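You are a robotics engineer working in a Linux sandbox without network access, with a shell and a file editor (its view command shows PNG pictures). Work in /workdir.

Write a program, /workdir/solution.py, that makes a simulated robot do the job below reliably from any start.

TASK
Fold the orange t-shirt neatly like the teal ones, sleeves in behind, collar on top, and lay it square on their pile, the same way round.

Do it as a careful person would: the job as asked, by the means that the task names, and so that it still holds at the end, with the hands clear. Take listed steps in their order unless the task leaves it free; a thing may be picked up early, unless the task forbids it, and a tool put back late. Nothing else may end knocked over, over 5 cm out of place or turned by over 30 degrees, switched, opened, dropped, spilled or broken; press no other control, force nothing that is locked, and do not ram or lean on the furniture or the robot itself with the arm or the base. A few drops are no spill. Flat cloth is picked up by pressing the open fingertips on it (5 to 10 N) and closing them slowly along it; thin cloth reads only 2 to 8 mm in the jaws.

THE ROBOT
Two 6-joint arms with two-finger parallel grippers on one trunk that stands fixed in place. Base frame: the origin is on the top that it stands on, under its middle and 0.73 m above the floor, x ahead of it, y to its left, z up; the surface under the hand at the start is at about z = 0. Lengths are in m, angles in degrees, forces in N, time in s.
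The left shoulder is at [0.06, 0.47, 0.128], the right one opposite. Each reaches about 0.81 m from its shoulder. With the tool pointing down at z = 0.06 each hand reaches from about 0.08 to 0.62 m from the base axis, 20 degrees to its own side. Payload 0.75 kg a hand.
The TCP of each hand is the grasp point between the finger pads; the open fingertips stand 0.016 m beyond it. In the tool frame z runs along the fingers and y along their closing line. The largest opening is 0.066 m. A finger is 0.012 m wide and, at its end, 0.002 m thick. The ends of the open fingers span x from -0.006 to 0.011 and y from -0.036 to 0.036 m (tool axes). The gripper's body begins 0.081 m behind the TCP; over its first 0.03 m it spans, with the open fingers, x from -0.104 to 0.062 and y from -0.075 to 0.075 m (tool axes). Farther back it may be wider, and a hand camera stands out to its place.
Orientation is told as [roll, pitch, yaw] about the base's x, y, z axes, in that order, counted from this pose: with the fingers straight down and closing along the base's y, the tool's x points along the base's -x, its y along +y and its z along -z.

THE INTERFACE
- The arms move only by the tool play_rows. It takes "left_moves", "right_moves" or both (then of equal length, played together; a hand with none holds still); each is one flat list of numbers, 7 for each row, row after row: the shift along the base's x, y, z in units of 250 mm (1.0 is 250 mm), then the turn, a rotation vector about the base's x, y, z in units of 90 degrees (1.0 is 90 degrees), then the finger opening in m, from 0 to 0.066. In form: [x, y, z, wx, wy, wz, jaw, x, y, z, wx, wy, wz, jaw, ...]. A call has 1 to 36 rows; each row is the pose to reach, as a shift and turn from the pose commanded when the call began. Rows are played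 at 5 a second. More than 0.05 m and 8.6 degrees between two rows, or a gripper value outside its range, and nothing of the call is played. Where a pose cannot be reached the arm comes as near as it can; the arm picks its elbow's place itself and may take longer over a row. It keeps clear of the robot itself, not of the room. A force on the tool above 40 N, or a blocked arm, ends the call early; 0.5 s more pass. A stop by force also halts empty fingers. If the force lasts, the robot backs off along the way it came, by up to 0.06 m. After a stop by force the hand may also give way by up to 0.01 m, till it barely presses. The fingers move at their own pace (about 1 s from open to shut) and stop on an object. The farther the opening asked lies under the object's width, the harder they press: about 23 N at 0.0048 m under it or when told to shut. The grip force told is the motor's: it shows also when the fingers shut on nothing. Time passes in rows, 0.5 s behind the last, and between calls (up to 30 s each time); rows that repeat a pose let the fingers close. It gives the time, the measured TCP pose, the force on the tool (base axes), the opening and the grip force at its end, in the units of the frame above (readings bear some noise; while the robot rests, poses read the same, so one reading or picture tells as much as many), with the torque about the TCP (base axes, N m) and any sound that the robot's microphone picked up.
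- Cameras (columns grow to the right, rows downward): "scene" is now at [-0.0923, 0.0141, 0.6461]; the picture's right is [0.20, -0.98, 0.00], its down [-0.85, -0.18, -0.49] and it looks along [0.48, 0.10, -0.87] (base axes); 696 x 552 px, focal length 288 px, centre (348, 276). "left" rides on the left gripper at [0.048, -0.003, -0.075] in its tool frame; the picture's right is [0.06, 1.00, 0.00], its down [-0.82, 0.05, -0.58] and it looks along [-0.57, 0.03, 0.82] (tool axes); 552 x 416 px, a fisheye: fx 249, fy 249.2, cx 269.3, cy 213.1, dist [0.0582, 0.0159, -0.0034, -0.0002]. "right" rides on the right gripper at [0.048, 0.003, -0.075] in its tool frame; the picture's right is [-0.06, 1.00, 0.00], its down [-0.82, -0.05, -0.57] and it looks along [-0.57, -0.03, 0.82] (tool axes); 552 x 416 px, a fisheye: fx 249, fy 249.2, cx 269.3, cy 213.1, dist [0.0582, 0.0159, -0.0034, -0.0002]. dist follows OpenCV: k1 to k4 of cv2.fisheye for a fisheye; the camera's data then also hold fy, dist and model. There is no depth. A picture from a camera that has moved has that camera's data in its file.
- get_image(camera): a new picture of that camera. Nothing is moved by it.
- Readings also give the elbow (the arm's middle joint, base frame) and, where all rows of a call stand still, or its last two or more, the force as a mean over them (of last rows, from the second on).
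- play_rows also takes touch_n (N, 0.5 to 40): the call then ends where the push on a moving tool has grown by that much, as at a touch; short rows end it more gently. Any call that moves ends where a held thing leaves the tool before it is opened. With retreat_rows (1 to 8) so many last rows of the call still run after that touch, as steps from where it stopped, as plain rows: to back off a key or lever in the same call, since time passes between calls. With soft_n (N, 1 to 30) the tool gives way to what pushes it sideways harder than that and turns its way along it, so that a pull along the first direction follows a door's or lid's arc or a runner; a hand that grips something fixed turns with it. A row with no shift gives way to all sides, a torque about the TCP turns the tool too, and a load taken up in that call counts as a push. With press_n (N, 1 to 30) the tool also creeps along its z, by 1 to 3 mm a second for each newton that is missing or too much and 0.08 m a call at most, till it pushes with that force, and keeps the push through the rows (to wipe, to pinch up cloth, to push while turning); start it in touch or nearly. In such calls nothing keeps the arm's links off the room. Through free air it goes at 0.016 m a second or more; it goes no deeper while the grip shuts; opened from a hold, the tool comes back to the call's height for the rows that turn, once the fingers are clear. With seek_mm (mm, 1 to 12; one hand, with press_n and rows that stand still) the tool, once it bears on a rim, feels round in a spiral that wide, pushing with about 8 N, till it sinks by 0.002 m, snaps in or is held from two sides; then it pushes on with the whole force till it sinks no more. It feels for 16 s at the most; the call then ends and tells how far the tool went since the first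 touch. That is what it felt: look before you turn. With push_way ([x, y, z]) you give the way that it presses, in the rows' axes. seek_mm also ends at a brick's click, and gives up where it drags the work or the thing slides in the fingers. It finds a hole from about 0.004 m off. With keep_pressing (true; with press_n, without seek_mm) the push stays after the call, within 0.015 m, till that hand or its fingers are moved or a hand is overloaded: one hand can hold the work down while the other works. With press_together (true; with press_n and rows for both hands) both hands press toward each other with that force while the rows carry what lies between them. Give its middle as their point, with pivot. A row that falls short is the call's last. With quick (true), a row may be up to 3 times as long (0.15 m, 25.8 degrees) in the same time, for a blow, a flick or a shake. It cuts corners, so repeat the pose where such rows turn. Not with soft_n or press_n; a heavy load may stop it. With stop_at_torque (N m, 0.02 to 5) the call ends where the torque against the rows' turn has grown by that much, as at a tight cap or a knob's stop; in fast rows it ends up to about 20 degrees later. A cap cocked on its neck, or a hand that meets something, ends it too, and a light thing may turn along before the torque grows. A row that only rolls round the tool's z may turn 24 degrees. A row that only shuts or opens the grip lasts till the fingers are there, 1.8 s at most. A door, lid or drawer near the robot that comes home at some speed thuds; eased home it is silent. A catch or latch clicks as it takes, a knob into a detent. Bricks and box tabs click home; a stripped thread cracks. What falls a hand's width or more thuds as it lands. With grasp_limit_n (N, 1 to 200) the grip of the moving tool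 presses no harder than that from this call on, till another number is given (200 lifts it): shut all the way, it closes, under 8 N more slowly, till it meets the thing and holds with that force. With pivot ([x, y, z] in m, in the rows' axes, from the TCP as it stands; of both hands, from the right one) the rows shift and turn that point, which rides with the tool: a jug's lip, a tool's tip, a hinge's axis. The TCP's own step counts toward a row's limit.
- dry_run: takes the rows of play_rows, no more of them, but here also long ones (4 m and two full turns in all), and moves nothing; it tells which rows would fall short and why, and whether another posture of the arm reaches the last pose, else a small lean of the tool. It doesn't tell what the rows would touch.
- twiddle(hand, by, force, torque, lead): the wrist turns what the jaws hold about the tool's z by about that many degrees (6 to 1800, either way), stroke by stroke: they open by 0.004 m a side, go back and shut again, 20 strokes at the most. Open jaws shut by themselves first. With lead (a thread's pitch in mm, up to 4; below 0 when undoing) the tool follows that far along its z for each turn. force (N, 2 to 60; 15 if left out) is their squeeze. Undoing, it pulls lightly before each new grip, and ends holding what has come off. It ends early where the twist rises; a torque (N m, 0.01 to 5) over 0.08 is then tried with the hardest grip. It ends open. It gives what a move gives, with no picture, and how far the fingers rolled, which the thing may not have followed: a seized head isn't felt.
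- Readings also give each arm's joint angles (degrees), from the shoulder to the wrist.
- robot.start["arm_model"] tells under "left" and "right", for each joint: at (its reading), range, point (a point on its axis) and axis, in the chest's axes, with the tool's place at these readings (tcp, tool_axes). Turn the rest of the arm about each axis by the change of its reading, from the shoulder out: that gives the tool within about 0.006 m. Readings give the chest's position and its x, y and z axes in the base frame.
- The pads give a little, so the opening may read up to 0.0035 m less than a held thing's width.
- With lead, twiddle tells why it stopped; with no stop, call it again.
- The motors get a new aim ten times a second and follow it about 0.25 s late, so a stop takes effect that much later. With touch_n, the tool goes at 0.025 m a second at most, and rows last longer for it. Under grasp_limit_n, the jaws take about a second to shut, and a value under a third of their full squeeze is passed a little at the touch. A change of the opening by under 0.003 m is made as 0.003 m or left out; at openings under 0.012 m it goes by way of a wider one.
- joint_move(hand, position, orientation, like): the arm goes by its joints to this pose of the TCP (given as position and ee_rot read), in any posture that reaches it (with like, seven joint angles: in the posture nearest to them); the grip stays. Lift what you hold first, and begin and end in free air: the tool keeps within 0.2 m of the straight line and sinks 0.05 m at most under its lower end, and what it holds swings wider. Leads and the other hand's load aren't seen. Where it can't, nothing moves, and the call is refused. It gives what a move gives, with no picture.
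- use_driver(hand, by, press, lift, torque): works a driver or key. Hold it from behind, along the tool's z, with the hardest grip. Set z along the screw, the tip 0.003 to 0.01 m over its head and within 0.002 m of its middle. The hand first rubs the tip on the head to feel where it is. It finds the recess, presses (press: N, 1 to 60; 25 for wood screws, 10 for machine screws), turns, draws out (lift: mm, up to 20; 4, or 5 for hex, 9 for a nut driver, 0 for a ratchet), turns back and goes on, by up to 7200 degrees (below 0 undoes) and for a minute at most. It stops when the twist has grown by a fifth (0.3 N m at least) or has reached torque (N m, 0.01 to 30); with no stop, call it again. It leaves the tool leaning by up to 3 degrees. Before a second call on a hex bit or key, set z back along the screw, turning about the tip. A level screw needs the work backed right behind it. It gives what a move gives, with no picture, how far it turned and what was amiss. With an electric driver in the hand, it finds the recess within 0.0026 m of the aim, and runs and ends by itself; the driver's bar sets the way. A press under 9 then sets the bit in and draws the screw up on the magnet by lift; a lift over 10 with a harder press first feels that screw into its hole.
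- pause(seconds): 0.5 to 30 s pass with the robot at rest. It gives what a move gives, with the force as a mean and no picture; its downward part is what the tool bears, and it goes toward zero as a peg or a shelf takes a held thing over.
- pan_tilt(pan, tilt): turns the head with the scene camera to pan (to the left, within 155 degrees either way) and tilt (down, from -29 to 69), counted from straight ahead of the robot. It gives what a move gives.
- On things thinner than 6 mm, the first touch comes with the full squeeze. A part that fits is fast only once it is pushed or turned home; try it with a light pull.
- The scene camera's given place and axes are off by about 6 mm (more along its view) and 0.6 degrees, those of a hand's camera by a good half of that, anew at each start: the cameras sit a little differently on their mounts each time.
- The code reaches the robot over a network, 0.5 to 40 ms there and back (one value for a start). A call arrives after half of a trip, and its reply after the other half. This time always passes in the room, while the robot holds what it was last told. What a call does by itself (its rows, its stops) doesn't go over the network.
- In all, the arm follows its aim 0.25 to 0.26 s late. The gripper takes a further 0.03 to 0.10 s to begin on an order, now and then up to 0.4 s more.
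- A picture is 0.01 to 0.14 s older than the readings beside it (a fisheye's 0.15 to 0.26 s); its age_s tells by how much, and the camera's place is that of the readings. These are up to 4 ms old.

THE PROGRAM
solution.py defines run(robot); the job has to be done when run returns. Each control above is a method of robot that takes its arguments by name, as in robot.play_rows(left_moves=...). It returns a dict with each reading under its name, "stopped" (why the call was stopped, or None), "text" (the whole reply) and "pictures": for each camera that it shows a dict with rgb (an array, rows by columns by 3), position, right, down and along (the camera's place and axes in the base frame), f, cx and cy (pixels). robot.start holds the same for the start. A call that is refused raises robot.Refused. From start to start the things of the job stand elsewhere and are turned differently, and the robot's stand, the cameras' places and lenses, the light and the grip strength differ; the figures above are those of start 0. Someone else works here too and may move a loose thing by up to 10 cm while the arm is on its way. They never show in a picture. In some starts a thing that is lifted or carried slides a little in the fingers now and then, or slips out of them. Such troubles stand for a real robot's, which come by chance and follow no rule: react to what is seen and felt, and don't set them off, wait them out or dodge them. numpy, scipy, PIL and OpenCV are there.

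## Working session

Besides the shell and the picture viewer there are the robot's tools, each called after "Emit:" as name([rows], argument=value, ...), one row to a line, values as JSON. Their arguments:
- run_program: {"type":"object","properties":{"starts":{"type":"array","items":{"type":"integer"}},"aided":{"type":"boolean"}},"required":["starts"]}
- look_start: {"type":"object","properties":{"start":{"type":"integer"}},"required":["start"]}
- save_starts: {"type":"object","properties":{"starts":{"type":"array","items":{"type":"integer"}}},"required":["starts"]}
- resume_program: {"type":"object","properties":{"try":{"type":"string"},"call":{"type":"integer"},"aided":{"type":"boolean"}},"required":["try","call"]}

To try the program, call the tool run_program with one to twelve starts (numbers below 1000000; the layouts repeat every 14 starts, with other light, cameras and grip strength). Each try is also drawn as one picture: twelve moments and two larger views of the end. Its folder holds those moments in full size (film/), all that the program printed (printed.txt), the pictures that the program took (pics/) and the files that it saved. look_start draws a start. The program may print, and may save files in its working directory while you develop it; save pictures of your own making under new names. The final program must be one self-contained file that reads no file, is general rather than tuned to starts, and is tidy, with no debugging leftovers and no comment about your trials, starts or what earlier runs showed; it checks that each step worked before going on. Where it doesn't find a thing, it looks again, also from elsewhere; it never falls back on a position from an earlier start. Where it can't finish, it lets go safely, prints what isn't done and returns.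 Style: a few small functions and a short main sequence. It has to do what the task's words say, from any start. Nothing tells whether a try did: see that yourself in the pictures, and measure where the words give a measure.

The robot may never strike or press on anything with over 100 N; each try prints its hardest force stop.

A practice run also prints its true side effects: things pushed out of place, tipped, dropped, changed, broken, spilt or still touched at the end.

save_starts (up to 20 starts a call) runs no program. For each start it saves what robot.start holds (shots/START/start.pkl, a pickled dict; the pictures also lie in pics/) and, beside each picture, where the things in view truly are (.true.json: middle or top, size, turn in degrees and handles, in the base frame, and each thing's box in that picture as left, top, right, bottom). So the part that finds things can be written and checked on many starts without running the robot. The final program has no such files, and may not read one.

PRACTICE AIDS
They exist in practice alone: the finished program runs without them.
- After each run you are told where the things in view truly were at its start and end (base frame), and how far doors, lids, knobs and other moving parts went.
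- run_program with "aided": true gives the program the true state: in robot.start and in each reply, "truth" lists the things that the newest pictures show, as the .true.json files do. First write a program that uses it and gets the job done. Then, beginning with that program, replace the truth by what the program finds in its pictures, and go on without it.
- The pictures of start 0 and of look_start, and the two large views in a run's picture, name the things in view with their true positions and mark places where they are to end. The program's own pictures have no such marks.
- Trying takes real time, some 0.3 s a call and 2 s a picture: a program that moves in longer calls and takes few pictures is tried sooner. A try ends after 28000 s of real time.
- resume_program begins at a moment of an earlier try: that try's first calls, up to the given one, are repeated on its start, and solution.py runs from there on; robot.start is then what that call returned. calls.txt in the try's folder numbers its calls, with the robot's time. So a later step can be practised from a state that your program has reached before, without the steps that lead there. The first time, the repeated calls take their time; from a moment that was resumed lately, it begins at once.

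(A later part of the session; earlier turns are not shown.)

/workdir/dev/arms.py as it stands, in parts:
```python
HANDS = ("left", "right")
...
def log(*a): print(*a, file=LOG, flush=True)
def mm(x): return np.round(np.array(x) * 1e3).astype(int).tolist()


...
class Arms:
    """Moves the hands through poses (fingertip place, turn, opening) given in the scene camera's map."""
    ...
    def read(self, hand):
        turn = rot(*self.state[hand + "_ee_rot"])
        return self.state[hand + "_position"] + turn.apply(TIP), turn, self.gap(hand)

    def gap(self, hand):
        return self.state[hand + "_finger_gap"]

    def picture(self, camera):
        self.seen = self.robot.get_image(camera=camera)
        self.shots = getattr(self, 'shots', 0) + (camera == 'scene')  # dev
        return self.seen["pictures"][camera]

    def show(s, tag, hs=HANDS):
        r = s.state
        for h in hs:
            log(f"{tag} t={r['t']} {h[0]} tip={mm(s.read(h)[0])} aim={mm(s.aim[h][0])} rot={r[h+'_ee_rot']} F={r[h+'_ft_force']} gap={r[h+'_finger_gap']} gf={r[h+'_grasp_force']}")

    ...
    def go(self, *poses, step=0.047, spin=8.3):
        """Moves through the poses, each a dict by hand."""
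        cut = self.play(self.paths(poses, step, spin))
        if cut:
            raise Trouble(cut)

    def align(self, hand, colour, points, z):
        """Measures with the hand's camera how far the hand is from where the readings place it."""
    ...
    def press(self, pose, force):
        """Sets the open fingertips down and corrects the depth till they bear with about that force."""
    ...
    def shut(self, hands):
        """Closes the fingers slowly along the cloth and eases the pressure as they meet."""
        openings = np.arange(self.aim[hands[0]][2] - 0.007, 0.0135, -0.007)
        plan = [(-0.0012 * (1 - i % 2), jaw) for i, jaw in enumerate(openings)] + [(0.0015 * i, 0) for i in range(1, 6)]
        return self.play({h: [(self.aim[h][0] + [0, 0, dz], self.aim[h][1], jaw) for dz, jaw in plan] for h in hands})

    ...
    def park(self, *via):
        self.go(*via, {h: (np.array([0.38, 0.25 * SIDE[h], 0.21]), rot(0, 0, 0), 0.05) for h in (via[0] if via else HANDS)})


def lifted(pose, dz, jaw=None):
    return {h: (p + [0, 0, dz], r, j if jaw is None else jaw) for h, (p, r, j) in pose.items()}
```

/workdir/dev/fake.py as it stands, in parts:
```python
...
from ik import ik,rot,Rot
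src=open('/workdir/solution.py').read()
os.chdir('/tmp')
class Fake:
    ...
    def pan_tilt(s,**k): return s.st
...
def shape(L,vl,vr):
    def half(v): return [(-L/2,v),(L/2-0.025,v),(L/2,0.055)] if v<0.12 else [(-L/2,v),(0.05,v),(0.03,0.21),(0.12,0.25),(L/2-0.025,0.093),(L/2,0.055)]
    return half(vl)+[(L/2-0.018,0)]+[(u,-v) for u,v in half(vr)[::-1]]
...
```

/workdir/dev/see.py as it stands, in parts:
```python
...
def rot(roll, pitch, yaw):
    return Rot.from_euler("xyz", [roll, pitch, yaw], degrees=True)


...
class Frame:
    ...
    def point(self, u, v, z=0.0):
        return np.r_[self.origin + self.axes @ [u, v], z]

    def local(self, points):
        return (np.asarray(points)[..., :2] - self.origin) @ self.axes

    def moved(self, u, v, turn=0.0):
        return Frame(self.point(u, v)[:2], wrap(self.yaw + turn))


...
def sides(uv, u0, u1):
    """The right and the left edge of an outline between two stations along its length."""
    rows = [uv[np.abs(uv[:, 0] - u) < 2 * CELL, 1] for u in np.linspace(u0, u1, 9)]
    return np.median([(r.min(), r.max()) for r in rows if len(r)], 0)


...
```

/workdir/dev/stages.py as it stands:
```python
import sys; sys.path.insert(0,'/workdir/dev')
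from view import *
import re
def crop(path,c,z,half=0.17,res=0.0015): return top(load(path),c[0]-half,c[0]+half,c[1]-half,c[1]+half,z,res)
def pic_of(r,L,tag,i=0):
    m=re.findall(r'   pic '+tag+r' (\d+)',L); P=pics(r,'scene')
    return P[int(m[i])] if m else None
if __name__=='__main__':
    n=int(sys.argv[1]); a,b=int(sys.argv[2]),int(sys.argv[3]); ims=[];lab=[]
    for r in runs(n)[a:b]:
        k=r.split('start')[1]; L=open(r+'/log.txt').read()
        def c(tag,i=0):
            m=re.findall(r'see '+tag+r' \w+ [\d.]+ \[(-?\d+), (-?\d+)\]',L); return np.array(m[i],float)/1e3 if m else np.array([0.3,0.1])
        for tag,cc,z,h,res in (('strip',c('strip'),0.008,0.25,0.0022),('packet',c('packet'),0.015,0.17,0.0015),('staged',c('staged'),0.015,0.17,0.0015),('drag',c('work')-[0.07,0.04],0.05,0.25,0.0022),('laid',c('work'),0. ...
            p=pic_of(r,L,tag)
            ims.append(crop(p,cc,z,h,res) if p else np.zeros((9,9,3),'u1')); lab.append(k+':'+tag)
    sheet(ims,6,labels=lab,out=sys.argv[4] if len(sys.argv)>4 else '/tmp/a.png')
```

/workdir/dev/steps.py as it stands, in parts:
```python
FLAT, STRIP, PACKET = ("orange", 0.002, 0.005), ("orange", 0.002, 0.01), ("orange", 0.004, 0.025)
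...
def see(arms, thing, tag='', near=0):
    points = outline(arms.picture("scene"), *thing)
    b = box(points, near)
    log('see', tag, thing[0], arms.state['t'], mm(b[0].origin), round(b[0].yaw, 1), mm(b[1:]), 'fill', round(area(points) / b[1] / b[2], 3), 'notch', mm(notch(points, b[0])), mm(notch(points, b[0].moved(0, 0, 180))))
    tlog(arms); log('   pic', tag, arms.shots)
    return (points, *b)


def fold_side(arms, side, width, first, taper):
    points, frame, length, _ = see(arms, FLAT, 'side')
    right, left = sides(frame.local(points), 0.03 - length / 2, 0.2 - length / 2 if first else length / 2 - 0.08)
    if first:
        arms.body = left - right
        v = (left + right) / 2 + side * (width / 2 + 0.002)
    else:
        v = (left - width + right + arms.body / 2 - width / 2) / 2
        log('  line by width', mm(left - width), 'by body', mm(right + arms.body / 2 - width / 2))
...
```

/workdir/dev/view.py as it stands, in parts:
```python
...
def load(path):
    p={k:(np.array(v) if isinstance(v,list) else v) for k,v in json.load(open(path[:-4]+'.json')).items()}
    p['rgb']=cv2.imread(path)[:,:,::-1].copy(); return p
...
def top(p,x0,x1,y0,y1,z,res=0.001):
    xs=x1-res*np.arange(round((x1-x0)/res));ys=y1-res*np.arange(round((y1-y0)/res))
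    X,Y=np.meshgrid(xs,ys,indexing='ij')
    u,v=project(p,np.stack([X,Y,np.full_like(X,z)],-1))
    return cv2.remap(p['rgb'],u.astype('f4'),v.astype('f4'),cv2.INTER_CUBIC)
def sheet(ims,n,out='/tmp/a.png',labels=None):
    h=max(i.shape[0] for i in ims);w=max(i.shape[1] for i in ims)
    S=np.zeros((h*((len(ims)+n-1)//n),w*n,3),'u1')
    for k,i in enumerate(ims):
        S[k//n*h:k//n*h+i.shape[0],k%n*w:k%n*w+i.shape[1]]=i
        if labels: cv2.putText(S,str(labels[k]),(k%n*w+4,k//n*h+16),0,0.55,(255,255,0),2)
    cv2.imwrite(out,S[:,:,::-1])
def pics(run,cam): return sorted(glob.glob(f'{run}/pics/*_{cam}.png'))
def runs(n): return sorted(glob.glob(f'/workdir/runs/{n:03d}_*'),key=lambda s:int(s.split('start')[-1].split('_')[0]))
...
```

View /tmp/c.png

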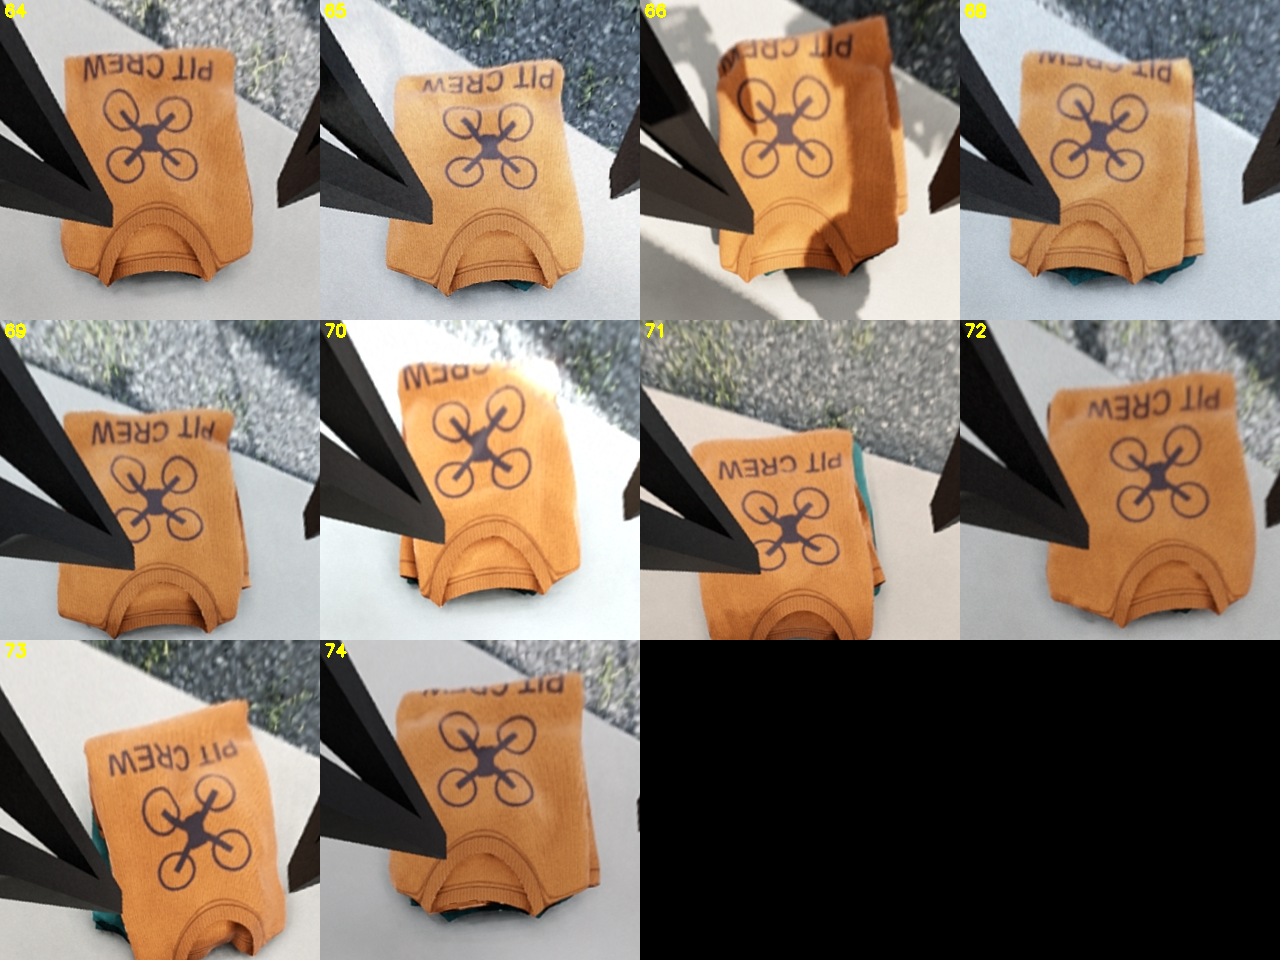

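```bash
cd /workdir && cat dev/t6.py; cat > dev/t7.py <<'E'
import sys,re; sys.path.insert(0,'/workdir/dev')
from view import *
D={}
for n in map(int,sys.argv[1:]):
  for r in runs(n):
    L=open(r+'/log.txt').read(); k=int(r.split('start')[1])
    A=re.findall(r'align (\w+) \[(.*?)\] \[(.*?)\] \[(.*?)\]',L)[:6]
    if len(A)<6 or k%14==4: continue
    D.setdefault(k%14,[]).append([np.r_[np.array(a[1].split(),float),np.array(a[2].split(),float)] for a in A])
np.set_printoptions(precision=1,suppress=True,linewidth=200)
allv=np.array([x for v in D.values() for x in v])
print('mean\n',allv.mean(0)); print('sd\n',allv.std(0))
w=np.concatenate([(np.array(v)-np.mean(v,0))*np.sqrt(len(v)/(len(v)-1)) for v in D.values() if len(v)>1])
print('within layout sd',len(w),'\n',np.sqrt((w**2).mean(0)))
E
python3 dev/t7.py 14 15 16
```

```text
import sys,re; sys.path.insert(0,'/workdir/dev')
from view import *
D=[]
for n in map(int,sys.argv[1:]):
  for r in runs(n):
    L=open(r+'/log.txt').read(); parts=re.split(r'see (?:side|strip)',L)[1:]
    tr=[[np.array(eval(x)) for x in re.search(r'truth orange (\[.*?\]) corners (\[\[.*?\]\]) own (\[\[.*?\]\]) neck (\[.*?\])',p).groups()] for p in parts[:3]]
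    row=[int(r.split('start')[1])%14]
    for i,side in ((0,1),(1,-1)):
        p=parts[i]
        for role,h in (('far','left' if side>0 else 'right'),('near','right' if side>0 else 'left')):
            q=np.array(re.search(r'align '+h+r' \[.*?\] \[(.*?)\]',p)[1].split(),float)
            g=lambda tag,j:[eval(x) for x in re.findall(tag+r' t=\S+ '+h[0]+r' tip=(\[.*?\]) aim=(\[.*?\]) rot=(\[.*?\]) F=(\[.*?\]) gap=(\S+)',p)[j]]
            pr,dn=g('press',-1),g('down',0)
            if role=='far': sh=tr[i+1][3][1]-tr[i][3][1]
            else: sh=tr[i+1][2][1 if side>0 else 0][1]-tr[i][2][1 if side>0 else 0][1]
            row+=[side*(sh-(dn[0][1]-pr[0][1])),side*(q[0]+pr[2][0]),side*pr[2][0],dn[4]*1e3]
    D.append(row)
D=np.array(sorted(D)); np.set_printoptions(linewidth=200,suppress=True)
for d in D: print(int(d[0]),' | '.join('%4.0f %5.1f %4.1f %3.1f'%tuple(d[j:j+4]) for j in (1,5,9,13)))
for j,name in zip((1,5,9,13),('far1','near1','far2','near2')):
    print(name,'shift',D[:,j].mean().round(1),D[:,j].std().round(1),'tilt',D[:,j+1].mean().round(1),D[:,j+1].std().round(1),'corr',np.corrcoef(D[:,j],D[:,j+1])[0,1].round(2),np.polyfit(D[:,j+1],D[:,j],1).round(1),'reading corr',np.corrcoef(D[:,j],D[:,j+2])[0,1].round(2))
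mean
 [[ 7.1  2.4  2.8 -0.1  0.4 -0.8]
 [ 4.1 -1.7  0.6 -1.9 -1.4  0.2]
 [ 3.   7.3  0.6  1.2 -1.6 -1.1]
 [ 9.9  4.6  0.6 -2.1 -1.3 -1.4]
 [10.   6.8 10.   0.9 -0.9 -0.8]
 [ 7.  -0.7  2.6 -2.5 -0.4  0.1]]
sd
 [[6.9 6.4 2.3 1.3 0.9 1.4]
 [8.3 8.2 3.9 1.6 1.5 2.2]
 [7.3 7.4 5.7 1.3 1.6 1.7]
 [8.  5.7 2.4 2.2 1.  1.8]
 [6.9 7.8 4.8 1.7 2.2 1.5]
 [4.4 7.5 4.7 1.6 1.6 1.8]]
within layout sd 27 
 [[7.8 6.  1.5 0.3 0.6 0.5]
 [7.  7.1 2.7 1.  1.2 0.5]
 [7.7 6.5 2.7 1.  0.6 0.5]
 [7.  4.3 1.7 0.7 0.7 0.8]
 [6.4 5.1 3.6 1.4 1.  1.3]
 [4.5 7.1 2.9 1.2 1.  1.2]]
```

```bash
cd /workdir && cp dev/steps.py dev/steps_016.py && cp dev/arms.py dev/arms_016.py && cat > dev/e7.py <<'E'

def tr(arms):
    arms.picture('scene')
    t = [t for t in arms.seen['truth'] if 'orange' in t['name']][0]
    return np.array([*t['own_corners'], t['neck']])


def run(robot):
    arms = Arms(robot)
    robot.pan_tilt(pan=14, tilt=60)
    arms.park()
    side = -1
    points, frame, length, _ = see(arms, FLAT, 'side')
    right, left = sides(frame.local(points), 0.03 - length / 2, 0.2 - length / 2)
    line = frame.moved(-length / 2, (left + right) / 2 + side * 0.086)
    far, near = HANDS[::side]

    def pose(out, z, jaw=0, roll=0):
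        return {far: (line.point(length - 0.065, side * out, z), rot(0, 0, line.yaw) * rot(roll, 0, 0) * rot(0, -35, 0), jaw),
                near: (line.point(0.05, side * out, z), rot(0, 0, line.yaw) * rot(roll, 0, 0) * rot(0, 15, 0), jaw)}

    hover = pose(0, 0.05, 0.048)
    aside = {far: lifted(hover, 0.06)[far], near: (line.point(0.07, -side * 0.21, 0.11), *hover[near][1:])}
    arms.go(aside, hover)
    for hand in HANDS:
        arms.align(hand, "orange", points, 0.003)
    a = tr(arms)
    for roll, force in ((0, 12), (4, 12), (-4, 12), (0, 12), (8, 12), (-8, 12), (0, 20), (4, 20), (-4, 20), (0, 7)):
        p = arms.press(pose(0, -0.009, 0.048, roll), force)
        log('torque', [arms.state[h + '_ft_torque'] for h in (far, near)])
        cut = arms.shut(list(p))
        arms.show('shut')
        b = tr(arms)
        gaps = [arms.gap(far), arms.gap(near)]
        arms.go(lifted(p, 0.003, 0), *[lifted(p, 0.002, j) for j in (0.014, 0.021, 0.028, 0.035, 0.042, 0.048, 0.048)], lifted(p, 0.035, 0.048))
        c = tr(arms)
        log('RES', roll, force, cut, gaps, 'shift', mm((b - a)[:, 1]), 'left over', mm((c - a)[:, 1]), 'z', mm(c[:, 2]))
        a = c
    arms.park()
E
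python3 - <<'E'
s=open('/workdir/dev/steps.py').read()
open('/workdir/solution.py','w').write(open('/workdir/dev/see.py').read()+open('/workdir/dev/arms.py').read()+s[:s.index('def fold_side')]+open('/workdir/dev/e7.py').read())
E
```

```text
(no output)
```

Emit:
run_program(starts=[0,1,2,3], aided=true)

```text
start 0: the program ran to its end; ended at 81 s after 65 calls; force stops 0; side effects: none; picture: runs/017_start0/film.png
truly, at the start (base frame, m): orange t-shirt middle [0.291, 0.0, 0.002], its own corners (two of the hem, then the upper outer ends) [[0.054, 0.159, 0.002], [0.065, -0.174, 0.002], [0.415, -0.248, 0.003], [0.397, 0.256, 0.003]], the middle of its top edge [0.494, 0.007, 0.002], 100% lying open; folded teal t-shirt middle [0.311, 0.426, 0.031], turned 71.0 degrees; folded teal t-shirt middle [0.313, 0.42, 0.01], turned 69.0 degrees
truly, at the end (base frame, m): orange t-shirt middle [0.286, -0.024, 0.004], its own corners (two of the hem, then the upper outer ends) [[0.039, 0.086, 0.002], [0.081, -0.163, 0.01], [0.416, -0.235, 0.003], [0.361, 0.224, 0.002]], the middle of its top edge [0.487, -0.01, 0.002], 89% lying open; folded teal t-shirt middle [0.311, 0.426, 0.031], turned 71.0 degrees; folded teal t-shirt middle [0.313, 0.42, 0.01], turned 69.0 degrees

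start 1: the program ran to its end; ended at 81 s after 70 calls; force stops 0; side effects: none; picture: runs/017_start1/film.png
truly, at the start (base frame, m): orange t-shirt middle [0.291, 0.0, 0.002], its own corners (two of the hem, then the upper outer ends) [[0.054, 0.159, 0.002], [0.065, -0.174, 0.002], [0.415, -0.248, 0.003], [0.397, 0.256, 0.003]], the middle of its top edge [0.494, 0.007, 0.002], 100% lying open; folded teal t-shirt middle [0.305, 0.4, 0.031], turned 111.0 degrees; folded teal t-shirt middle [0.307, 0.396, 0.01], turned 108.0 degrees
truly, at the end (base frame, m): orange t-shirt middle [0.296, -0.021, 0.004], its own corners (two of the hem, then the upper outer ends) [[0.047, 0.1, 0.002], [0.086, -0.174, 0.012], [0.437, -0.229, 0.002], [0.382, 0.226, 0.002]], the middle of its top edge [0.494, -0.015, 0.002], 92% lying open; folded teal t-shirt middle [0.305, 0.4, 0.031], turned 111.0 degrees; folded teal t-shirt middle [0.307, 0.396, 0.01], turned 108.0 degrees

start 2: the program ran to its end; ended at 86 s after 65 calls; force stops 0; side effects: none; picture: runs/017_start2/film.png
truly, at the start (base frame, m): orange t-shirt middle [0.291, 0.0, 0.002], its own corners (two of the hem, then the upper outer ends) [[0.054, 0.159, 0.002], [0.065, -0.174, 0.002], [0.415, -0.248, 0.003], [0.397, 0.256, 0.003]], the middle of its top edge [0.494, 0.007, 0.002], 100% lying open; folded teal t-shirt middle [0.283, 0.381, 0.031], turned 84.0 degrees; folded teal t-shirt middle [0.285, 0.383, 0.01], turned 81.0 degrees
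truly, at the end (base frame, m): orange t-shirt middle [0.286, -0.026, 0.004], its own corners (two of the hem, then the upper outer ends) [[0.034, 0.08, 0.002], [0.087, -0.188, 0.002], [0.427, -0.237, 0.002], [0.361, 0.222, 0.002]], the middle of its top edge [0.486, -0.013, 0.002], 91% lying open; folded teal t-shirt middle [0.283, 0.381, 0.031], turned 84.0 degrees; folded teal t-shirt middle [0.285, 0.383, 0.01], turned 81.0 degrees

start 3: the program ran to its end; ended at 82 s after 66 calls; force stops 0; side effects: none; picture: runs/017_start3/film.png
truly, at the start (base frame, m): orange t-shirt middle [0.291, 0.0, 0.002], its own corners (two of the hem, then the upper outer ends) [[0.054, 0.159, 0.002], [0.065, -0.174, 0.002], [0.415, -0.248, 0.003], [0.397, 0.256, 0.003]], the middle of its top edge [0.494, 0.007, 0.002], 100% lying open; folded teal t-shirt middle [0.388, 0.432, 0.031], turned 97.0 degrees; folded teal t-shirt middle [0.388, 0.424, 0.01], turned 94.0 degrees
truly, at the end (base frame, m): orange t-shirt middle [0.29, -0.02, 0.004], its own corners (two of the hem, then the upper outer ends) [[0.037, 0.088, 0.002], [0.089, -0.188, 0.002], [0.439, -0.227, 0.002], [0.365, 0.231, 0.002]], the middle of its top edge [0.489, -0.004, 0.002], 93% lying open; folded teal t-shirt middle [0.388, 0.432, 0.031], turned 97.0 degrees; folded teal t-shirt middle [0.388, 0.424, 0.01], turned 94.0 degrees
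```

```bash
cd /workdir && for k in 0 1 2 3; do echo == $k; grep -E "align|RES|torque" runs/017_start$k/log.txt | paste -sd' ' | sed 's/torque/\n/g' | sed -E 's/z \[[^]]*\]//' ; done; grep -E "^press" runs/017_start0/log.txt | head -30 | cut -c1-140
```

```text
== 0
  align left [ 6.7 -3.6  3.4] [ 1.8  0.6 -0.8] [0.7 0.9] 178   align right [ 16.5 -10.    1.4] [-4.3 -0.7  1.3] [0.6 0.8] 181 
 [[-0.04, 0.07, -0.13], [0.25, -0.06, 0.03]] RES 0 12 None [0.0029, 0.0032] shift [-33, 19, 17, -21, -19] left over [-33, 9, 4, -20, -16]  
 [[-0.43, 0.02, -0.15], [0.02, 0.01, -0.04]] RES 4 12 None [0.0043, 0.0039] shift [-1, 10, 28, 0, -1] left over [-1, -8, 2, 0, -2]  
 [[0.05, 0.07, -0.12], [0.64, 0.06, -0.06]] RES -4 12 None [0.0029, 0.0059] shift [-8, 14, 9, -6, -5] left over [-8, 4, 3, -6, -2]  
 [[0.1, 0.03, -0.09], [0.27, 0.01, -0.02]] RES 0 12 None [0.0034, 0.0043] shift [-3, 18, 18, 0, -2] left over [-3, -9, 1, 0, -2]  
 [[-0.47, 0.0, -0.19], [0.03, 0.01, -0.04]] RES 8 12 None [0.0035, 0.0041] shift [-1, 21, 28, 0, 4] left over [-1, 2, 5, 0, 3]  
 [[0.02, 0.08, -0.11], [0.66, 0.1, -0.01]] RES -8 12 None [0.0029, 0.0047] shift [-6, 17, 1, -5, -8] left over [-6, 13, -5, -5, -7]  
 [[0.19, 0.04, -0.09], [0.72, 0.01, -0.06]] RES 0 20 None [0.0036, 0.004] shift [-6, 16, 32, 2, 5] left over [-6, -4, 2, 2, 5]  
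 [[-0.65, -0.04, -0.22], [-0.15, 0.04, -0.09]] RES 4 20 None [0.0036, 0.0041] shift [-2, 11, 26, 0, 0] left over [-1, -3, 1, -1, -3]  
 [[0.14, 0.06, -0.08], [0.75, 0.05, -0.06]] RES -4 20 None [0.0053, 0.0041] shift [1, 12, 7, 1, 6] left over [1, 2, -1, 1, 5]  
 [[0.29, -0.06, 0.09], [0.04, 0.05, 0.06]] RES 0 7 None [0.004, 0.0041] shift [-21, 21, 13, -3, -1] left over [-15, -3, 1, -3, 2] 
== 1
  align left [ 5.6 -1.5 -8.3] [ 0.7  3.8 -3.2] [0.9 1.5] 198   align right [2.7 5.6 1.9] [ 2.  -0.3 -1. ] [0.6 0.8] 190 
 [[-0.42, 0.04, -0.22], [0.27, -0.17, -0.01]] RES 0 12 None [0.0034, 0.0031] shift [-30, 3, 28, -24, -22] left over [-30, 3, -1, -24, -23]  
 [[-0.42, 0.03, -0.18], [-0.22, -0.18, 0.06]] RES 4 12 None [0.0031, 0.0037] shift [-6, 18, 30, 0, 2] left over [-6, -2, 2, 0, 2]  
 [[0.32, 0.01, 0.1], [0.25, -0.18, 0.0]] RES -4 12 None [0.0034, 0.0048] shift [0, 16, 29, -2, -3] left over [0, 6, 2, -1, -2]  
 [[-0.46, 0.06, -0.18], [0.59, -0.15, -0.09]] RES 0 12 None [0.0034, 0.0044] shift [-8, 10, 23, -3, -1] left over [-4, -9, 0, -3, -1]  
 [[-0.5, 0.03, -0.15], [-0.52, -0.12, 0.02]] RES 8 12 None [0.0034, 0.0041] shift [-1, 16, 24, 0, 2] left over [-1, 0, 2, 0, 1]  
 [[0.06, 0.03, -0.11], [0.31, -0.18, 0.04]] RES -8 12 None [0.0034, 0.0024] shift [-4, 12, 10, -3, -4] left over [-4, 2, 2, -3, -2]  
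 [[-0.59, 0.03, -0.25], [0.55, -0.13, -0.02]] RES 0 20 None [0.0044, 0.0044] shift [-1, 5, 32, 2, 2] left over [-1, -3, 4, 2, 0]  
 [[-0.63, 0.0, -0.18], [0.11, -0.17, 0.0]] RES 4 20 None [0.0037, 0.0044] shift [-6, 22, 30, 1, 3] left over [-5, -3, 4, 1, 4]  
 [[0.18, 0.05, -0.06], [0.2, -0.13, -0.02]] RES -4 20 None [0.0037, 0.0037] shift [-9, 11, 28, 2, 4] left over [-9, -1, 2, 2, 4]  
 [[-0.11, -0.14, 0.14], [0.07, -0.09, 0.01]] RES 0 7 None [0.0034, 0.0041] shift [1, 16, 25, -4, -7] left over [2, -5, 2, -4, -5] 
== 2
  align left [-1.1 20.6  4.5] [ 5.8 -2.8  1.1] [0.7 1. ] 181   align right [-3.8  6.5 -0.9] [ 4.9  0.5 -2.7] [0.5 0.7] 179 
 [[-0.31, 0.08, -0.12], [0.12, 0.0, -0.03]] RES 0 12 None [0.003, 0.0042] shift [-33, 13, 23, -14, -10] left over [-33, -5, -1, -14, -9]  
 [[-0.41, 0.07, -0.18], [0.06, -0.04, -0.02]] RES 4 12 None [0.0038, 0.0032] shift [1, 18, 26, 0, 0] left over [1, -1, 2, 0, 0]  
 [[-0.09, 0.05, -0.07], [0.62, 0.03, -0.09]] RES -4 12 None [0.0038, 0.0046] shift [-10, 12, 22, -17, -19] left over [-9, 4, -2, -17, -20]  
 [[-0.36, -0.01, -0.05], [0.1, -0.02, -0.1]] RES 0 12 None [0.0037, 0.003] shift [-2, 13, 28, 1, 4] left over [-1, -6, 4, 1, 1]  
 [[-0.47, 0.08, -0.19], [-0.16, -0.07, -0.01]] RES 8 12 None [0.0034, 0.003] shift [0, 16, 26, 0, 4] left over [0, -4, 2, 0, 3]  
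 [[0.15, 0.06, -0.04], [0.67, 0.06, -0.08]] RES -8 12 None [0.0038, 0.0051] shift [-31, 16, 12, -5, 0] left over [-31, 13, 0, -4, 4]  
 [[-0.59, 0.1, -0.21], [0.58, 0.15, -0.05]] RES 0 20 None [0.0037, 0.0035] shift [-5, 11, 30, 1, 1] left over [-4, -5, 6, 1, 1]  
 [[-0.55, 0.09, -0.2], [-0.36, -0.1, 0.03]] RES 4 20 None [0.0035, 0.0037] shift [-4, 9, 25, 0, 2] left over [-4, -8, 2, 0, 3]  
 [[-0.26, 0.1, -0.12], [0.79, 0.06, -0.08]] RES -4 20 None [0.0034, 0.0043] shift [1, 13, 26, -1, -4] left over [1, 4, -1, -1, -4]  
 [[-0.49, 0.02, -0.18], [0.29, 0.01, -0.02]] RES 0 7 None [0.0034, 0.0042] shift [1, 15, 24, 0, 2] left over [1, -6, -1, 0, 0] 
== 3
  align left [ 8.7 14.8  1.6] [ 4.3 -1.6  0.2] [0.6 0.9] 199   align right [ 9.9 -3.3  1.3] [-2.  -0.7  0.2] [0.5 0.7] 179 
 [[0.06, 0.08, -0.1], [-0.03, 0.04, -0.02]] RES 0 12 None [0.0035, 0.0035] shift [-36, 17, 30, -23, -20] left over [-36, -2, 6, -23, -16]  
 [[-0.33, -0.19, 0.1], [0.01, 0.03, -0.03]] RES 4 12 None [0.0039, 0.0043] shift [0, 17, 27, 1, -3] left over [0, 1, 2, 0, -5]  
 [[0.11, 0.05, -0.08], [0.74, 0.04, -0.08]] RES -4 12 None [0.0031, 0.0043] shift [-6, 18, 13, -5, -5] left over [-6, -1, 3, -5, -2]  
 [[0.09, 0.09, -0.08], [0.32, 0.05, -0.09]] RES 0 12 None [0.0043, 0.0047] shift [-13, 20, 24, 0, 2] left over [-5, -2, -1, 1, 3]  
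 [[-0.39, -0.07, -0.01], [-0.02, 0.0, -0.07]] RES 8 12 None [0.0031, 0.0039] shift [-6, 8, 29, 1, 4] left over [-4, -4, 6, 1, 3]  
 [[0.04, 0.08, -0.1], [0.7, 0.06, -0.08]] RES -8 12 None [0.0023, 0.0035] shift [-9, 20, 6, 1, 3] left over [-9, 5, 0, 2, 4]  
 [[0.01, 0.05, -0.1], [0.39, 0.05, -0.09]] RES 0 20 None [0.0031, 0.0035] shift [0, 13, 28, 1, 4] left over [-1, -7, 2, 2, 3]  
 [[-0.67, 0.0, -0.24], [-0.09, 0.01, -0.03]] RES 4 20 None [0.0031, 0.0043] shift [0, 21, 24, 0, 3] left over [0, 2, 2, 0, -3]  
 [[0.15, 0.06, -0.13], [0.82, 0.05, -0.09]] RES -4 20 None [0.0031, 0.0031] shift [-2, 12, 13, 1, 6] left over [-3, -8, -2, 1, 7]  
 [[0.28, -0.07, 0.1], [-0.42, -0.03, 0.06]] RES 0 7 None [0.0031, 0.0035] shift [-7, 24, 25, -4, -4] left over [-7, 1, 3, -4, -6] 
press t=7.2 r tip=[438, -82, 7] aim=[437, -81, -9] rot=[1.6, -36.3, 0.9] F=[0.2, -0.2, 9.4] gap=0.0471 gf=0.0
press t=7.2 l tip=[110, -98, 4] aim=[109, -98, -9] rot=[-1.0, 14.3, 2.1] F=[-0.1, 2.9, 12.6] gap=0.0479 gf=0.7
press t=14.3 r tip=[438, -80, 7] aim=[437, -81, -9] rot=[5.8, -36.5, -0.4] F=[0.2, 2.8, 12.4] gap=0.0479 gf=0.3
press t=14.3 l tip=[110, -95, 4] aim=[109, -98, -9] rot=[2.7, 14.3, 2.6] F=[-2.1, 14.6, 8.8] gap=0.048 gf=0.0
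press t=20.3 r tip=[437, -83, 8] aim=[437, -81, -9] rot=[-3.2, -36.0, 3.8] F=[-3.6, -4.1, 10.6] gap=0.0473 gf=0.1
press t=20.3 l tip=[107, -100, 5] aim=[109, -98, -9] rot=[-5.1, 14.7, 1.2] F=[2.0, -8.7, 17.4] gap=0.0484 gf=1.1
press t=27.7 r tip=[438, -79, 7] aim=[437, -81, -9] rot=[1.6, -36.3, 1.3] F=[0.4, 1.7, 12.6] gap=0.0479 gf=0.1
press t=27.7 l tip=[110, -98, 4] aim=[109, -98, -9] rot=[-1.1, 14.3, 1.9] F=[0.3, 2.6, 11.7] gap=0.0467 gf=0.1
press t=33.5 r tip=[438, -79, 9] aim=[437, -81, -9] rot=[10.7, -36.2, -3.4] F=[-1.6, 0.6, 12.2] gap=0.0479 gf=0.4
press t=33.5 l tip=[111, -98, 4] aim=[109, -98, -9] rot=[2.3, 14.0, 2.4] F=[0.0, 0.1, 9.3] gap=0.0479 gf=0.1
press t=40.7 r tip=[438, -83, 9] aim=[437, -81, -9] rot=[-8.6, -35.9, 7.0] F=[-6.1, -6.0, 13.7] gap=0.047 gf=0.0
press t=40.7 l tip=[108, -99, 8] aim=[109, -98, -9] rot=[-9.6, 14.5, 0.2] F=[0.6, -6.4, 18.0] gap=0.0484 gf=0.8
press t=47.1 r tip=[438, -79, 7] aim=[437, -81, -9] rot=[1.8, -36.3, 1.3] F=[0.5, 2.8, 13.7] gap=0.0479 gf=0.0
press t=47.1 l tip=[110, -97, 4] aim=[109, -98, -9] rot=[-0.8, 14.4, 1.9] F=[-2.3, 14.4, 8.1] gap=0.0479 gf=0.2
press t=47.8 r tip=[439, -78, 7] aim=[437, -81, -16] rot=[2.4, -36.7, 0.9] F=[-1.1, 0.3, 13.8] gap=0.0479 gf=0.1
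press t=47.8 l tip=[110, -99, 4] aim=[109, -98, -16] rot=[-1.2, 14.5, 1.9] F=[2.1, -6.7, 19.2] gap=0.0483 gf=1.8
press t=55.5 r tip=[437, -81, 7] aim=[437, -81, -9] rot=[5.8, -36.2, -0.7] F=[-1.1, 0.9, 11.4] gap=0.0482 gf=0.5
press t=55.5 l tip=[110, -97, 4] aim=[109, -98, -9] rot=[2.3, 14.3, 2.4] F=[-2.4, 15.6, 9.1] gap=0.0476 gf=0.1
press t=56.2 r tip=[439, -79, 7] aim=[437, -81, -16] rot=[6.3, -36.7, -0.7] F=[-2.1, -0.7, 15.7] gap=0.0482 gf=1.0
press t=56.2 l tip=[110, -98, 4] aim=[109, -98, -16] rot=[2.2, 14.3, 2.3] F=[-2.3, 15.3, 13.0] gap=0.0474 gf=0.0
press t=63.8 r tip=[437, -83, 8] aim=[437, -81, -9] rot=[-3.4, -36.2, 3.9] F=[-4.8, -6.1, 12.4] gap=0.0471 gf=0.0
press t=63.8 l tip=[108, -99, 6] aim=[109, -98, -9] rot=[-5.2, 14.6, 1.2] F=[1.9, -7.9, 16.1] gap=0.0483 gf=1.3
press t=64.5 r tip=[438, -81, 7] aim=[437, -81, -16] rot=[-2.8, -36.8, 3.6] F=[-3.9, -5.0, 16.5] gap=0.0469 gf=0.1
press t=64.5 l tip=[108, -100, 6] aim=[109, -98, -13] rot=[-5.7, 14.6, 1.2] F=[0.8, -7.8, 19.8] gap=0.0483 gf=1.0
press t=72.3 r tip=[437, -80, 7] aim=[437, -81, -9] rot=[1.5, -36.3, 1.0] F=[1.5, 2.8, 12.4] gap=0.0473 gf=0.0
press t=72.3 l tip=[111, -98, 4] aim=[109, -98, -9] rot=[-1.1, 14.3, 2.0] F=[3.1, -4.0, 14.4] gap=0.0485 gf=1.4
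press t=73.6 r tip=[437, -80, 7] aim=[437, -81, -4] rot=[1.5, -36.2, 1.1] F=[0.9, 1.8, 9.7] gap=0.0476 gf=0.1
press t=73.6 l tip=[110, -96, 4] aim=[109, -98, -4] rot=[-0.7, 14.4, 1.9] F=[-1.1, 8.9, 6.5] gap=0.0473 gf=0.0
```

```bash
cd /workdir && cat dev/t5.py; cat > dev/strips.py <<'E'
import sys; sys.path.insert(0,'/workdir/dev')
from stages import *
n=int(sys.argv[1]); tag=sys.argv[2]; ims=[];lab=[]
for r in runs(n):
    L=open(r+'/log.txt').read(); p=pic_of(r,L,tag,int(sys.argv[3]) if len(sys.argv)>3 else 0)
    if p: ims.append(top(load(p),0.02,0.53,-0.13,0.17,0.008,0.0014)); lab.append(r.split('start')[1])
sheet(ims,6,labels=lab)
E
python3 dev/strips.py 16 strip; python3 dev/t5.py 16
```

```text
import sys,re; sys.path.insert(0,'/workdir/dev')
from view import *
from see import *
D=[]
for n in map(int,sys.argv[1:]):
  for r in runs(n):
    L=open(r+'/log.txt').read()
    al=[np.r_[np.array(a.split(),float),np.array(b.split(),float)] for a,b in re.findall(r'align \w+ \[(.*?)\] \[(.*?)\]',L)]
    T=re.findall(r'see (?:side|strip) .*\n   truth orange (\[.*?\]) corners (\[\[.*?\]\]) own (\[\[.*?\]\]) neck (\[.*?\])',L)
    P=pics(r,'scene'); hd=L.split('\n')[0].split(); W,taper=float(hd[5]),float(hd[6])
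    S=[]
    for i in (2,3,4):
        p=load(P[i]); pts=outline(p,'orange',0.002,0.005 if i<4 else 0.01); S.append((pts,box(pts,0)))
    def ends(i):
        pts,(F,l,w)=S[i]; uv=F.local(pts)
        return F,uv,l,sides(uv,0.02-l/2,0.08-l/2),sides(uv,l/2-0.075,l/2-0.045)
    def neckv(F,uv,l):
        t=uv[uv[:,0]>l/2-0.04]; 
        return None
    F0,uv0,l0,n0,f0=ends(0); F1,uv1,l1,n1,f1=ends(1); F2,uv2,l2,n2,f2=ends(2)
    tr=[[np.array(eval(x))/1e3 for x in t] for t in T]
    bias=S[0][1][0].point(-l0/2,n0.mean())[:2]-tr[0][2][:2,:2].mean(0)
    nk=[F.local(t[3][:2]+bias)[1] for F,t in zip((F0,F1,F2),tr)]
    body=n0[1]-n0[0]
    e_near1=(n1[1]-n1[0])-(body/2+W/2+0.002-taper*0.87); e_far1=(f1[1]-nk[1])-(W/2+0.002)
    w_near,w_far=n2[1]-n2[0],f2[1]-f2[0]
    D.append([e_near1*1e3,e_far1*1e3,(w_near-W)*1e3,(w_far-W)*1e3,(nk[2]-f2.mean())*1e3,al[1][3],al[0][3],al[2][3],al[3][3],(f2[1]-nk[2]-W/2)*1e3,(nk[2]-f2[0]-W/2)*1e3])
    print(r[-2:],np.round(D[-1]).astype(int))
D=np.array(D); print('mean',D.mean(0).round(1),'\nsd',D.std(0).round(1))
for a,b,name in ((0,5,'near1'),(1,6,'far1'),(2,7,'near2'),(3,8,'far2'),(10,8,'far2 neck')): print(name,'corr',np.corrcoef(D[:,a],D[:,b])[0,1].round(2),'slope',np.polyfit(D[:,b],D[:,a],1).round(2))
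64 [-4 -2  1  4 -5 -1 -1 -1 -2  7 -3]
65 [ 0 -9  4  2  6 -2  0  1 -4 -5  7]
66 [  3  12 -10   0 -13   2  -1   1   2  13 -13]
67 [  2  -6   2 -12  -6  -2   3   1  -1   0 -12]
68 [ 11  -3   0  -8 -19  -1  -2  -1  -4  16 -23]
69 [ 0 -6 11 -4  1  1  0 -1 -2 -3 -1]
70 [ -1   7 -11 -14 -11  -2   0   2  -6   4 -18]
71 [ -3 -23  -5 -14  10  -2   1   0   0 -17   2]
72 [ 0 -9  4 27 13 -2 -1  3  1  0 27]
73 [ 1  4 -5 11 -4 -4  1  4 -3  9  2]
74 [ -2   2   2   6 -10  -1  -1   2  -3  13  -7]
75 [ 4 -8 14 -6  1  0  0  3 -4 -4 -2]
mean [ 0.9 -3.3  0.7 -0.5 -3.1 -1.3 -0.1  1.1 -2.1  2.9 -3.4] 
sd [ 3.9  8.8  7.2 11.3  9.3  1.4  1.2  1.4  2.4  9.  12.5]
near1 corr 0.15 slope [0.4  1.41]
far1 corr -0.32 slope [-2.27 -3.51]
near2 corr -0.12 slope [-0.58  1.34]
far2 corr 0.36 slope [1.69 3.06]
far2 neck corr 0.41 slope [2.12 1.1 ]
```

View /tmp/a.png

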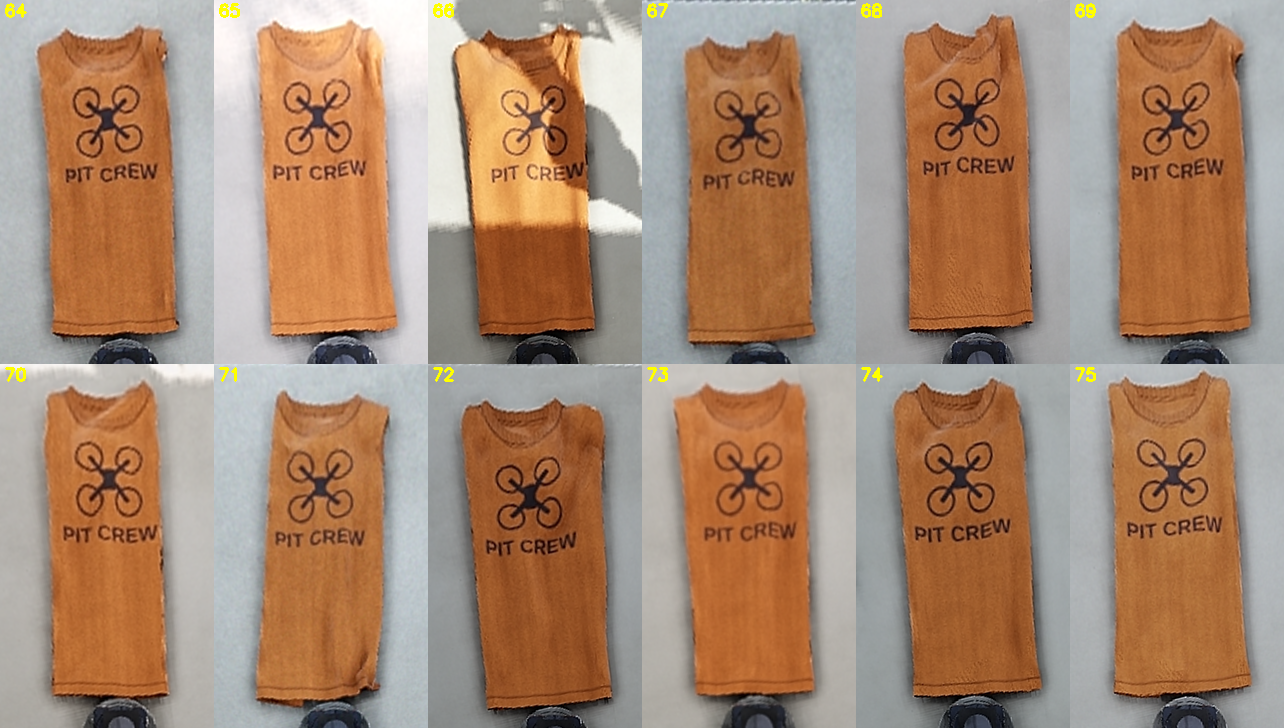

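```bash
cd /workdir && ls runs/016_start72 runs/016_start72/film; python3 - <<'E'
import sys; sys.path.insert(0,'/workdir/dev')
from view import *
r='/workdir/runs/016_start72'
p=load(pics(r,'scene')[-1])
a=top(p,-0.05,0.45,0.2,0.7,0.03,0.001)
fs=sorted(glob.glob(r+'/film/*'))
b=cv2.imread(fs[-1])[:,:,::-1]
print(fs[-3:],b.shape)
sheet([a,cv2.resize(b,None,fx=500/b.shape[0],fy=500/b.shape[0])],2)
E
```

```text
runs/016_start72:
calls.txt
film
film.png
log.txt
pics
printed.txt
solution.py

runs/016_start72/film:
00_0s.png
01_8s.png
02_31s.png
03_49s.png
04_71s.png
05_83s.png
06_100s.png
07_100s.png
08_112s.png
09_120s.png
10_139s.png
11_153s.png
['/workdir/runs/016_start72/film/09_120s.png', '/workdir/runs/016_start72/film/10_139s.png', '/workdir/runs/016_start72/film/11_153s.png'] (400, 640, 3)
```

View /tmp/a.png

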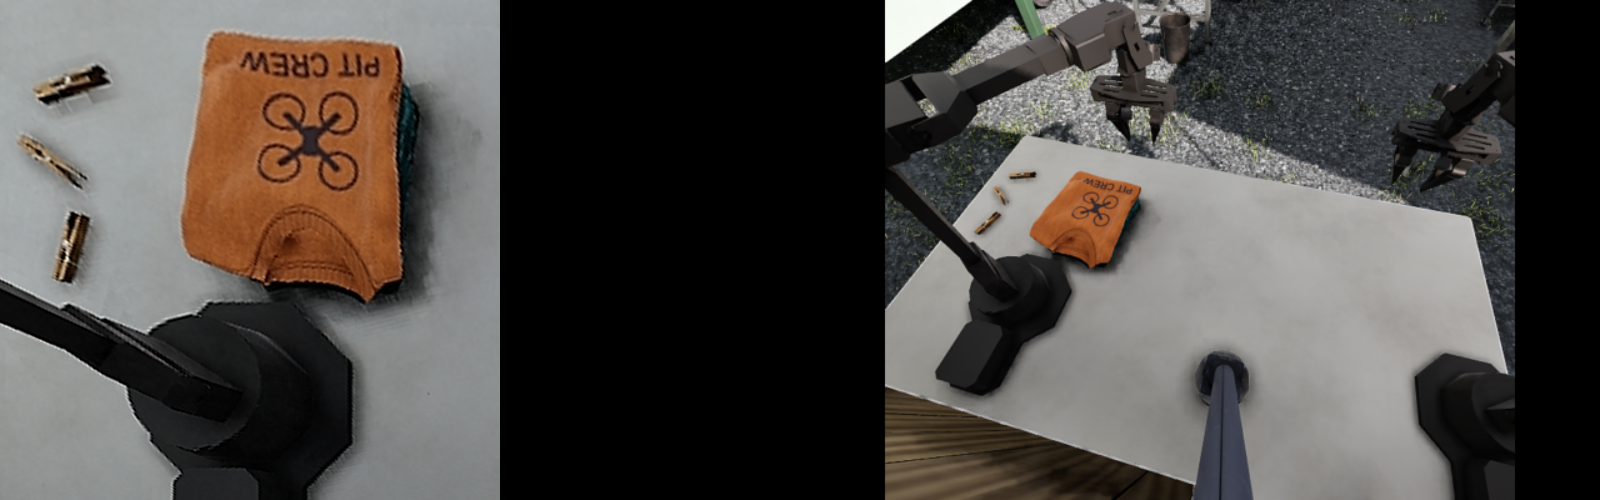

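```bash
cd /workdir && for k in 67 75; do grep -E "^press|^shut|!!|TROUBLE|edges|align" runs/016_start$k/log.txt | tail -9 | cut -c1-330; done; cat > dev/t8.py <<'E'
import sys,re; sys.path.insert(0,'/workdir/dev')
from view import *
D={}
for n in map(int,sys.argv[1:]):
  for r in runs(n):
    L=open(r+'/log.txt').read()
    for part in re.split(r'\nsee ',L)[1:]:
        tag=part.split()[0]; seen=set()
        for h,tip,aim,F in re.findall(r'press t=\S+ (\w) tip=(\[.*?\]) aim=(\[.*?\]) rot=\[.*?\] F=(\[.*?\])',part):
            if h in seen: continue
            seen.add(h); tip,aim,F=map(eval,(tip,aim,F))
            key=(tag,h,'far' if tip[0]>330 else 'near')
            D.setdefault(key,[]).append((tip[2],tip[2]-aim[2],F[2],np.hypot(tip[0]-60,abs(tip[1]-470*(1 if h=='l' else -1)))))
np.set_printoptions(precision=1,suppress=True)
for k,v in sorted(D.items()):
    v=np.array(v); print(k,len(v),'z',np.percentile(v[:,0],[0,10,50,90,100]),'F',np.percentile(v[:,2],[0,10,50,90,100]),'k',np.percentile(v[:,2]/np.maximum(v[:,1],3),[10,50,90]),'r',v[:,3].mean().round())
E
python3 dev/t8.py 14 15 16
```

```text
  align right [-12.1  20.9  -8.6] [-11.1  -0.6   2.6] [1.4 2.4] 149
press t=111.7 l tip=[176, -52, 15] aim=[174, -48, -7] rot=[-1.6, -29.2, -62.5] F=[1.2, 0.4, 14.6] gap=0.0658 gf=0.0
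press t=111.7 r tip=[240, -173, 11] aim=[241, -173, -7] rot=[0.5, -28.4, 116.8] F=[-3.4, -11.2, 30.6] gap=0.0646 gf=0.2
press t=112.4 l tip=[175, -52, 15] aim=[174, -48, -4] rot=[-1.7, -29.3, -62.5] F=[0.5, 0.7, 12.5] gap=0.0658 gf=0.1
press t=112.4 r tip=[240, -173, 11] aim=[241, -173, -2] rot=[0.6, -28.4, 116.7] F=[-1.4, -5.7, 18.3] gap=0.065 gf=0.1
shut t=115.3 l tip=[172, -50, 13] aim=[174, -48, 3] rot=[-1.1, -28.3, -63.4] F=[-1.1, -0.3, 6.2] gap=0.0056 gf=32.5
shut t=115.3 r tip=[238, -174, 11] aim=[241, -173, 6] rot=[1.7, -27.8, 116.3] F=[-1.4, 1.1, 3.7] gap=0.0024 gf=32.7
   !! 116.7 stopped in row 3 (right hand): the force on the tool passed its limit at 51 N (the readings are from after the stop); the commanded pose is now the measured one ['stops so far: 1, the hardest at 51 N', 'stopped in row 3 (right hand): the force on the tool passed its limit at 51 N (the readings are from after the stop
TROUBLE stopped in row 3 (right hand): the force on the tool passed its limit at 51 N (the readings are from after the stop); the commanded pose is now the measured one
press t=68.1 r tip=[202, 18, 16] aim=[204, 19, 4] rot=[1.3, -0.3, -44.9] F=[-1.0, -4.2, 14.8] gap=0.066 gf=0.1
  align left [8.  9.2 4. ] [ 0.8 -1.1  0.2] [1.1 1.7] 69
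  align right [20.7  6.9  0.7] [ 0.  -1.7  0.5] [1.2 1.7] 172
press t=98.9 r tip=[94, -157, 14] aim=[93, -158, -1] rot=[1.7, -1.1, 36.0] F=[1.8, -1.3, 17.5] gap=0.0638 gf=0.1
  edges [111, 113] packet in pile frame [-303, -2] 1.8
  align left [14.9  9.9  1.7] [ 0.8  5.6 -0.1] [1.5 2.4] 122
  align right [ 4.2 18.  -5.4] [-7.4 -1.4  1.9] [1.7 3.1] 162
   !! 110.0 stopped in row 6 (right hand): the force on the tool passed its limit at 44 N (the readings are from after the stop); the commanded pose is now the measured one ['stops so far: 1, the hardest at 44 N', 'stopped in row 6 (right hand): the force on the tool passed its limit at 44 N (the readings are from after the stop
TROUBLE stopped in row 6 (right hand): the force on the tool passed its limit at 44 N (the readings are from after the stop); the commanded pose is now the measured one
('packet', 'r', 'near') 41 z [ 7.  9. 12. 15. 17.] F [ 4.1  4.9  9.9 17.5 19.9] k [0.5 0.9 1.3] r 474.0
('push', 'l', 'far') 9 z [4.  4.  4.  6.2 7. ] F [ 2.6  2.9  3.8 12.9 15.9] k [0.3 0.4 1.4] r 443.0
('push', 'l', 'near') 15 z [ 1.   2.   4.  10.2 19. ] F [ 2.7  3.1  3.9 14.2 21.8] k [0.3 0.6 1.2] r 398.0
('side', 'l', 'far') 32 z [ 4.   4.   8.   9.9 11. ] F [ 6.3  8.2 10.9 14.1 17.3] k [0.6 0.7 0.8] r 537.0
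('side', 'l', 'near') 32 z [-5.   0.   3.   9.9 15. ] F [ 2.   3.6 12.2 19.4 24.6] k [0.5 1.  1.2] r 522.0
('side', 'r', 'far') 32 z [ 4.   5.   6.5  8.  10. ] F [ 7.9  8.3  9.9 12.7 13.4] k [0.6 0.7 0.7] r 562.0
('side', 'r', 'near') 32 z [-3.  -1.9  4.5 10.  11. ] F [ 5.   8.4 16.1 19.5 21.2] k [0.9 1.1 1.4] r 542.0
('staged', 'l', 'far') 6 z [ 5.   6.5 13.  13.  13. ] F [ 6.9  9.6 12.6 17.1 18.5] k [0.6 0.7 0.9] r 636.0
('staged', 'l', 'near') 24 z [ 2.   4.3 10.5 15.  23. ] F [ 5.   7.7 11.4 16.  20.8] k [0.6 0.7 0.7] r 543.0
('staged', 'r', 'far') 6 z [ 6.   8.  12.  13.5 15. ] F [12.5 15.5 19.1 20.8 21.8] k [1.  1.  1.1] r 380.0
('staged', 'r', 'near') 24 z [ 5.  7. 11. 15. 28.] F [ 9.9 13.4 20.9 25.5 30.6] k [0.9 1.1 1.3] r 386.0
('strip', 'l', 'near') 32 z [ 1.   6.   9.  11.9 14. ] F [ 3.   7.  12.4 16.7 32.7] k [0.5 0.8 0.9] r 446.0
('strip', 'r', 'near') 32 z [ 5.   6.  10.  13.9 14. ] F [ 7.4  9.8 15.2 17.  18.4] k [0.7 0.8 0.9] r 480.0
```

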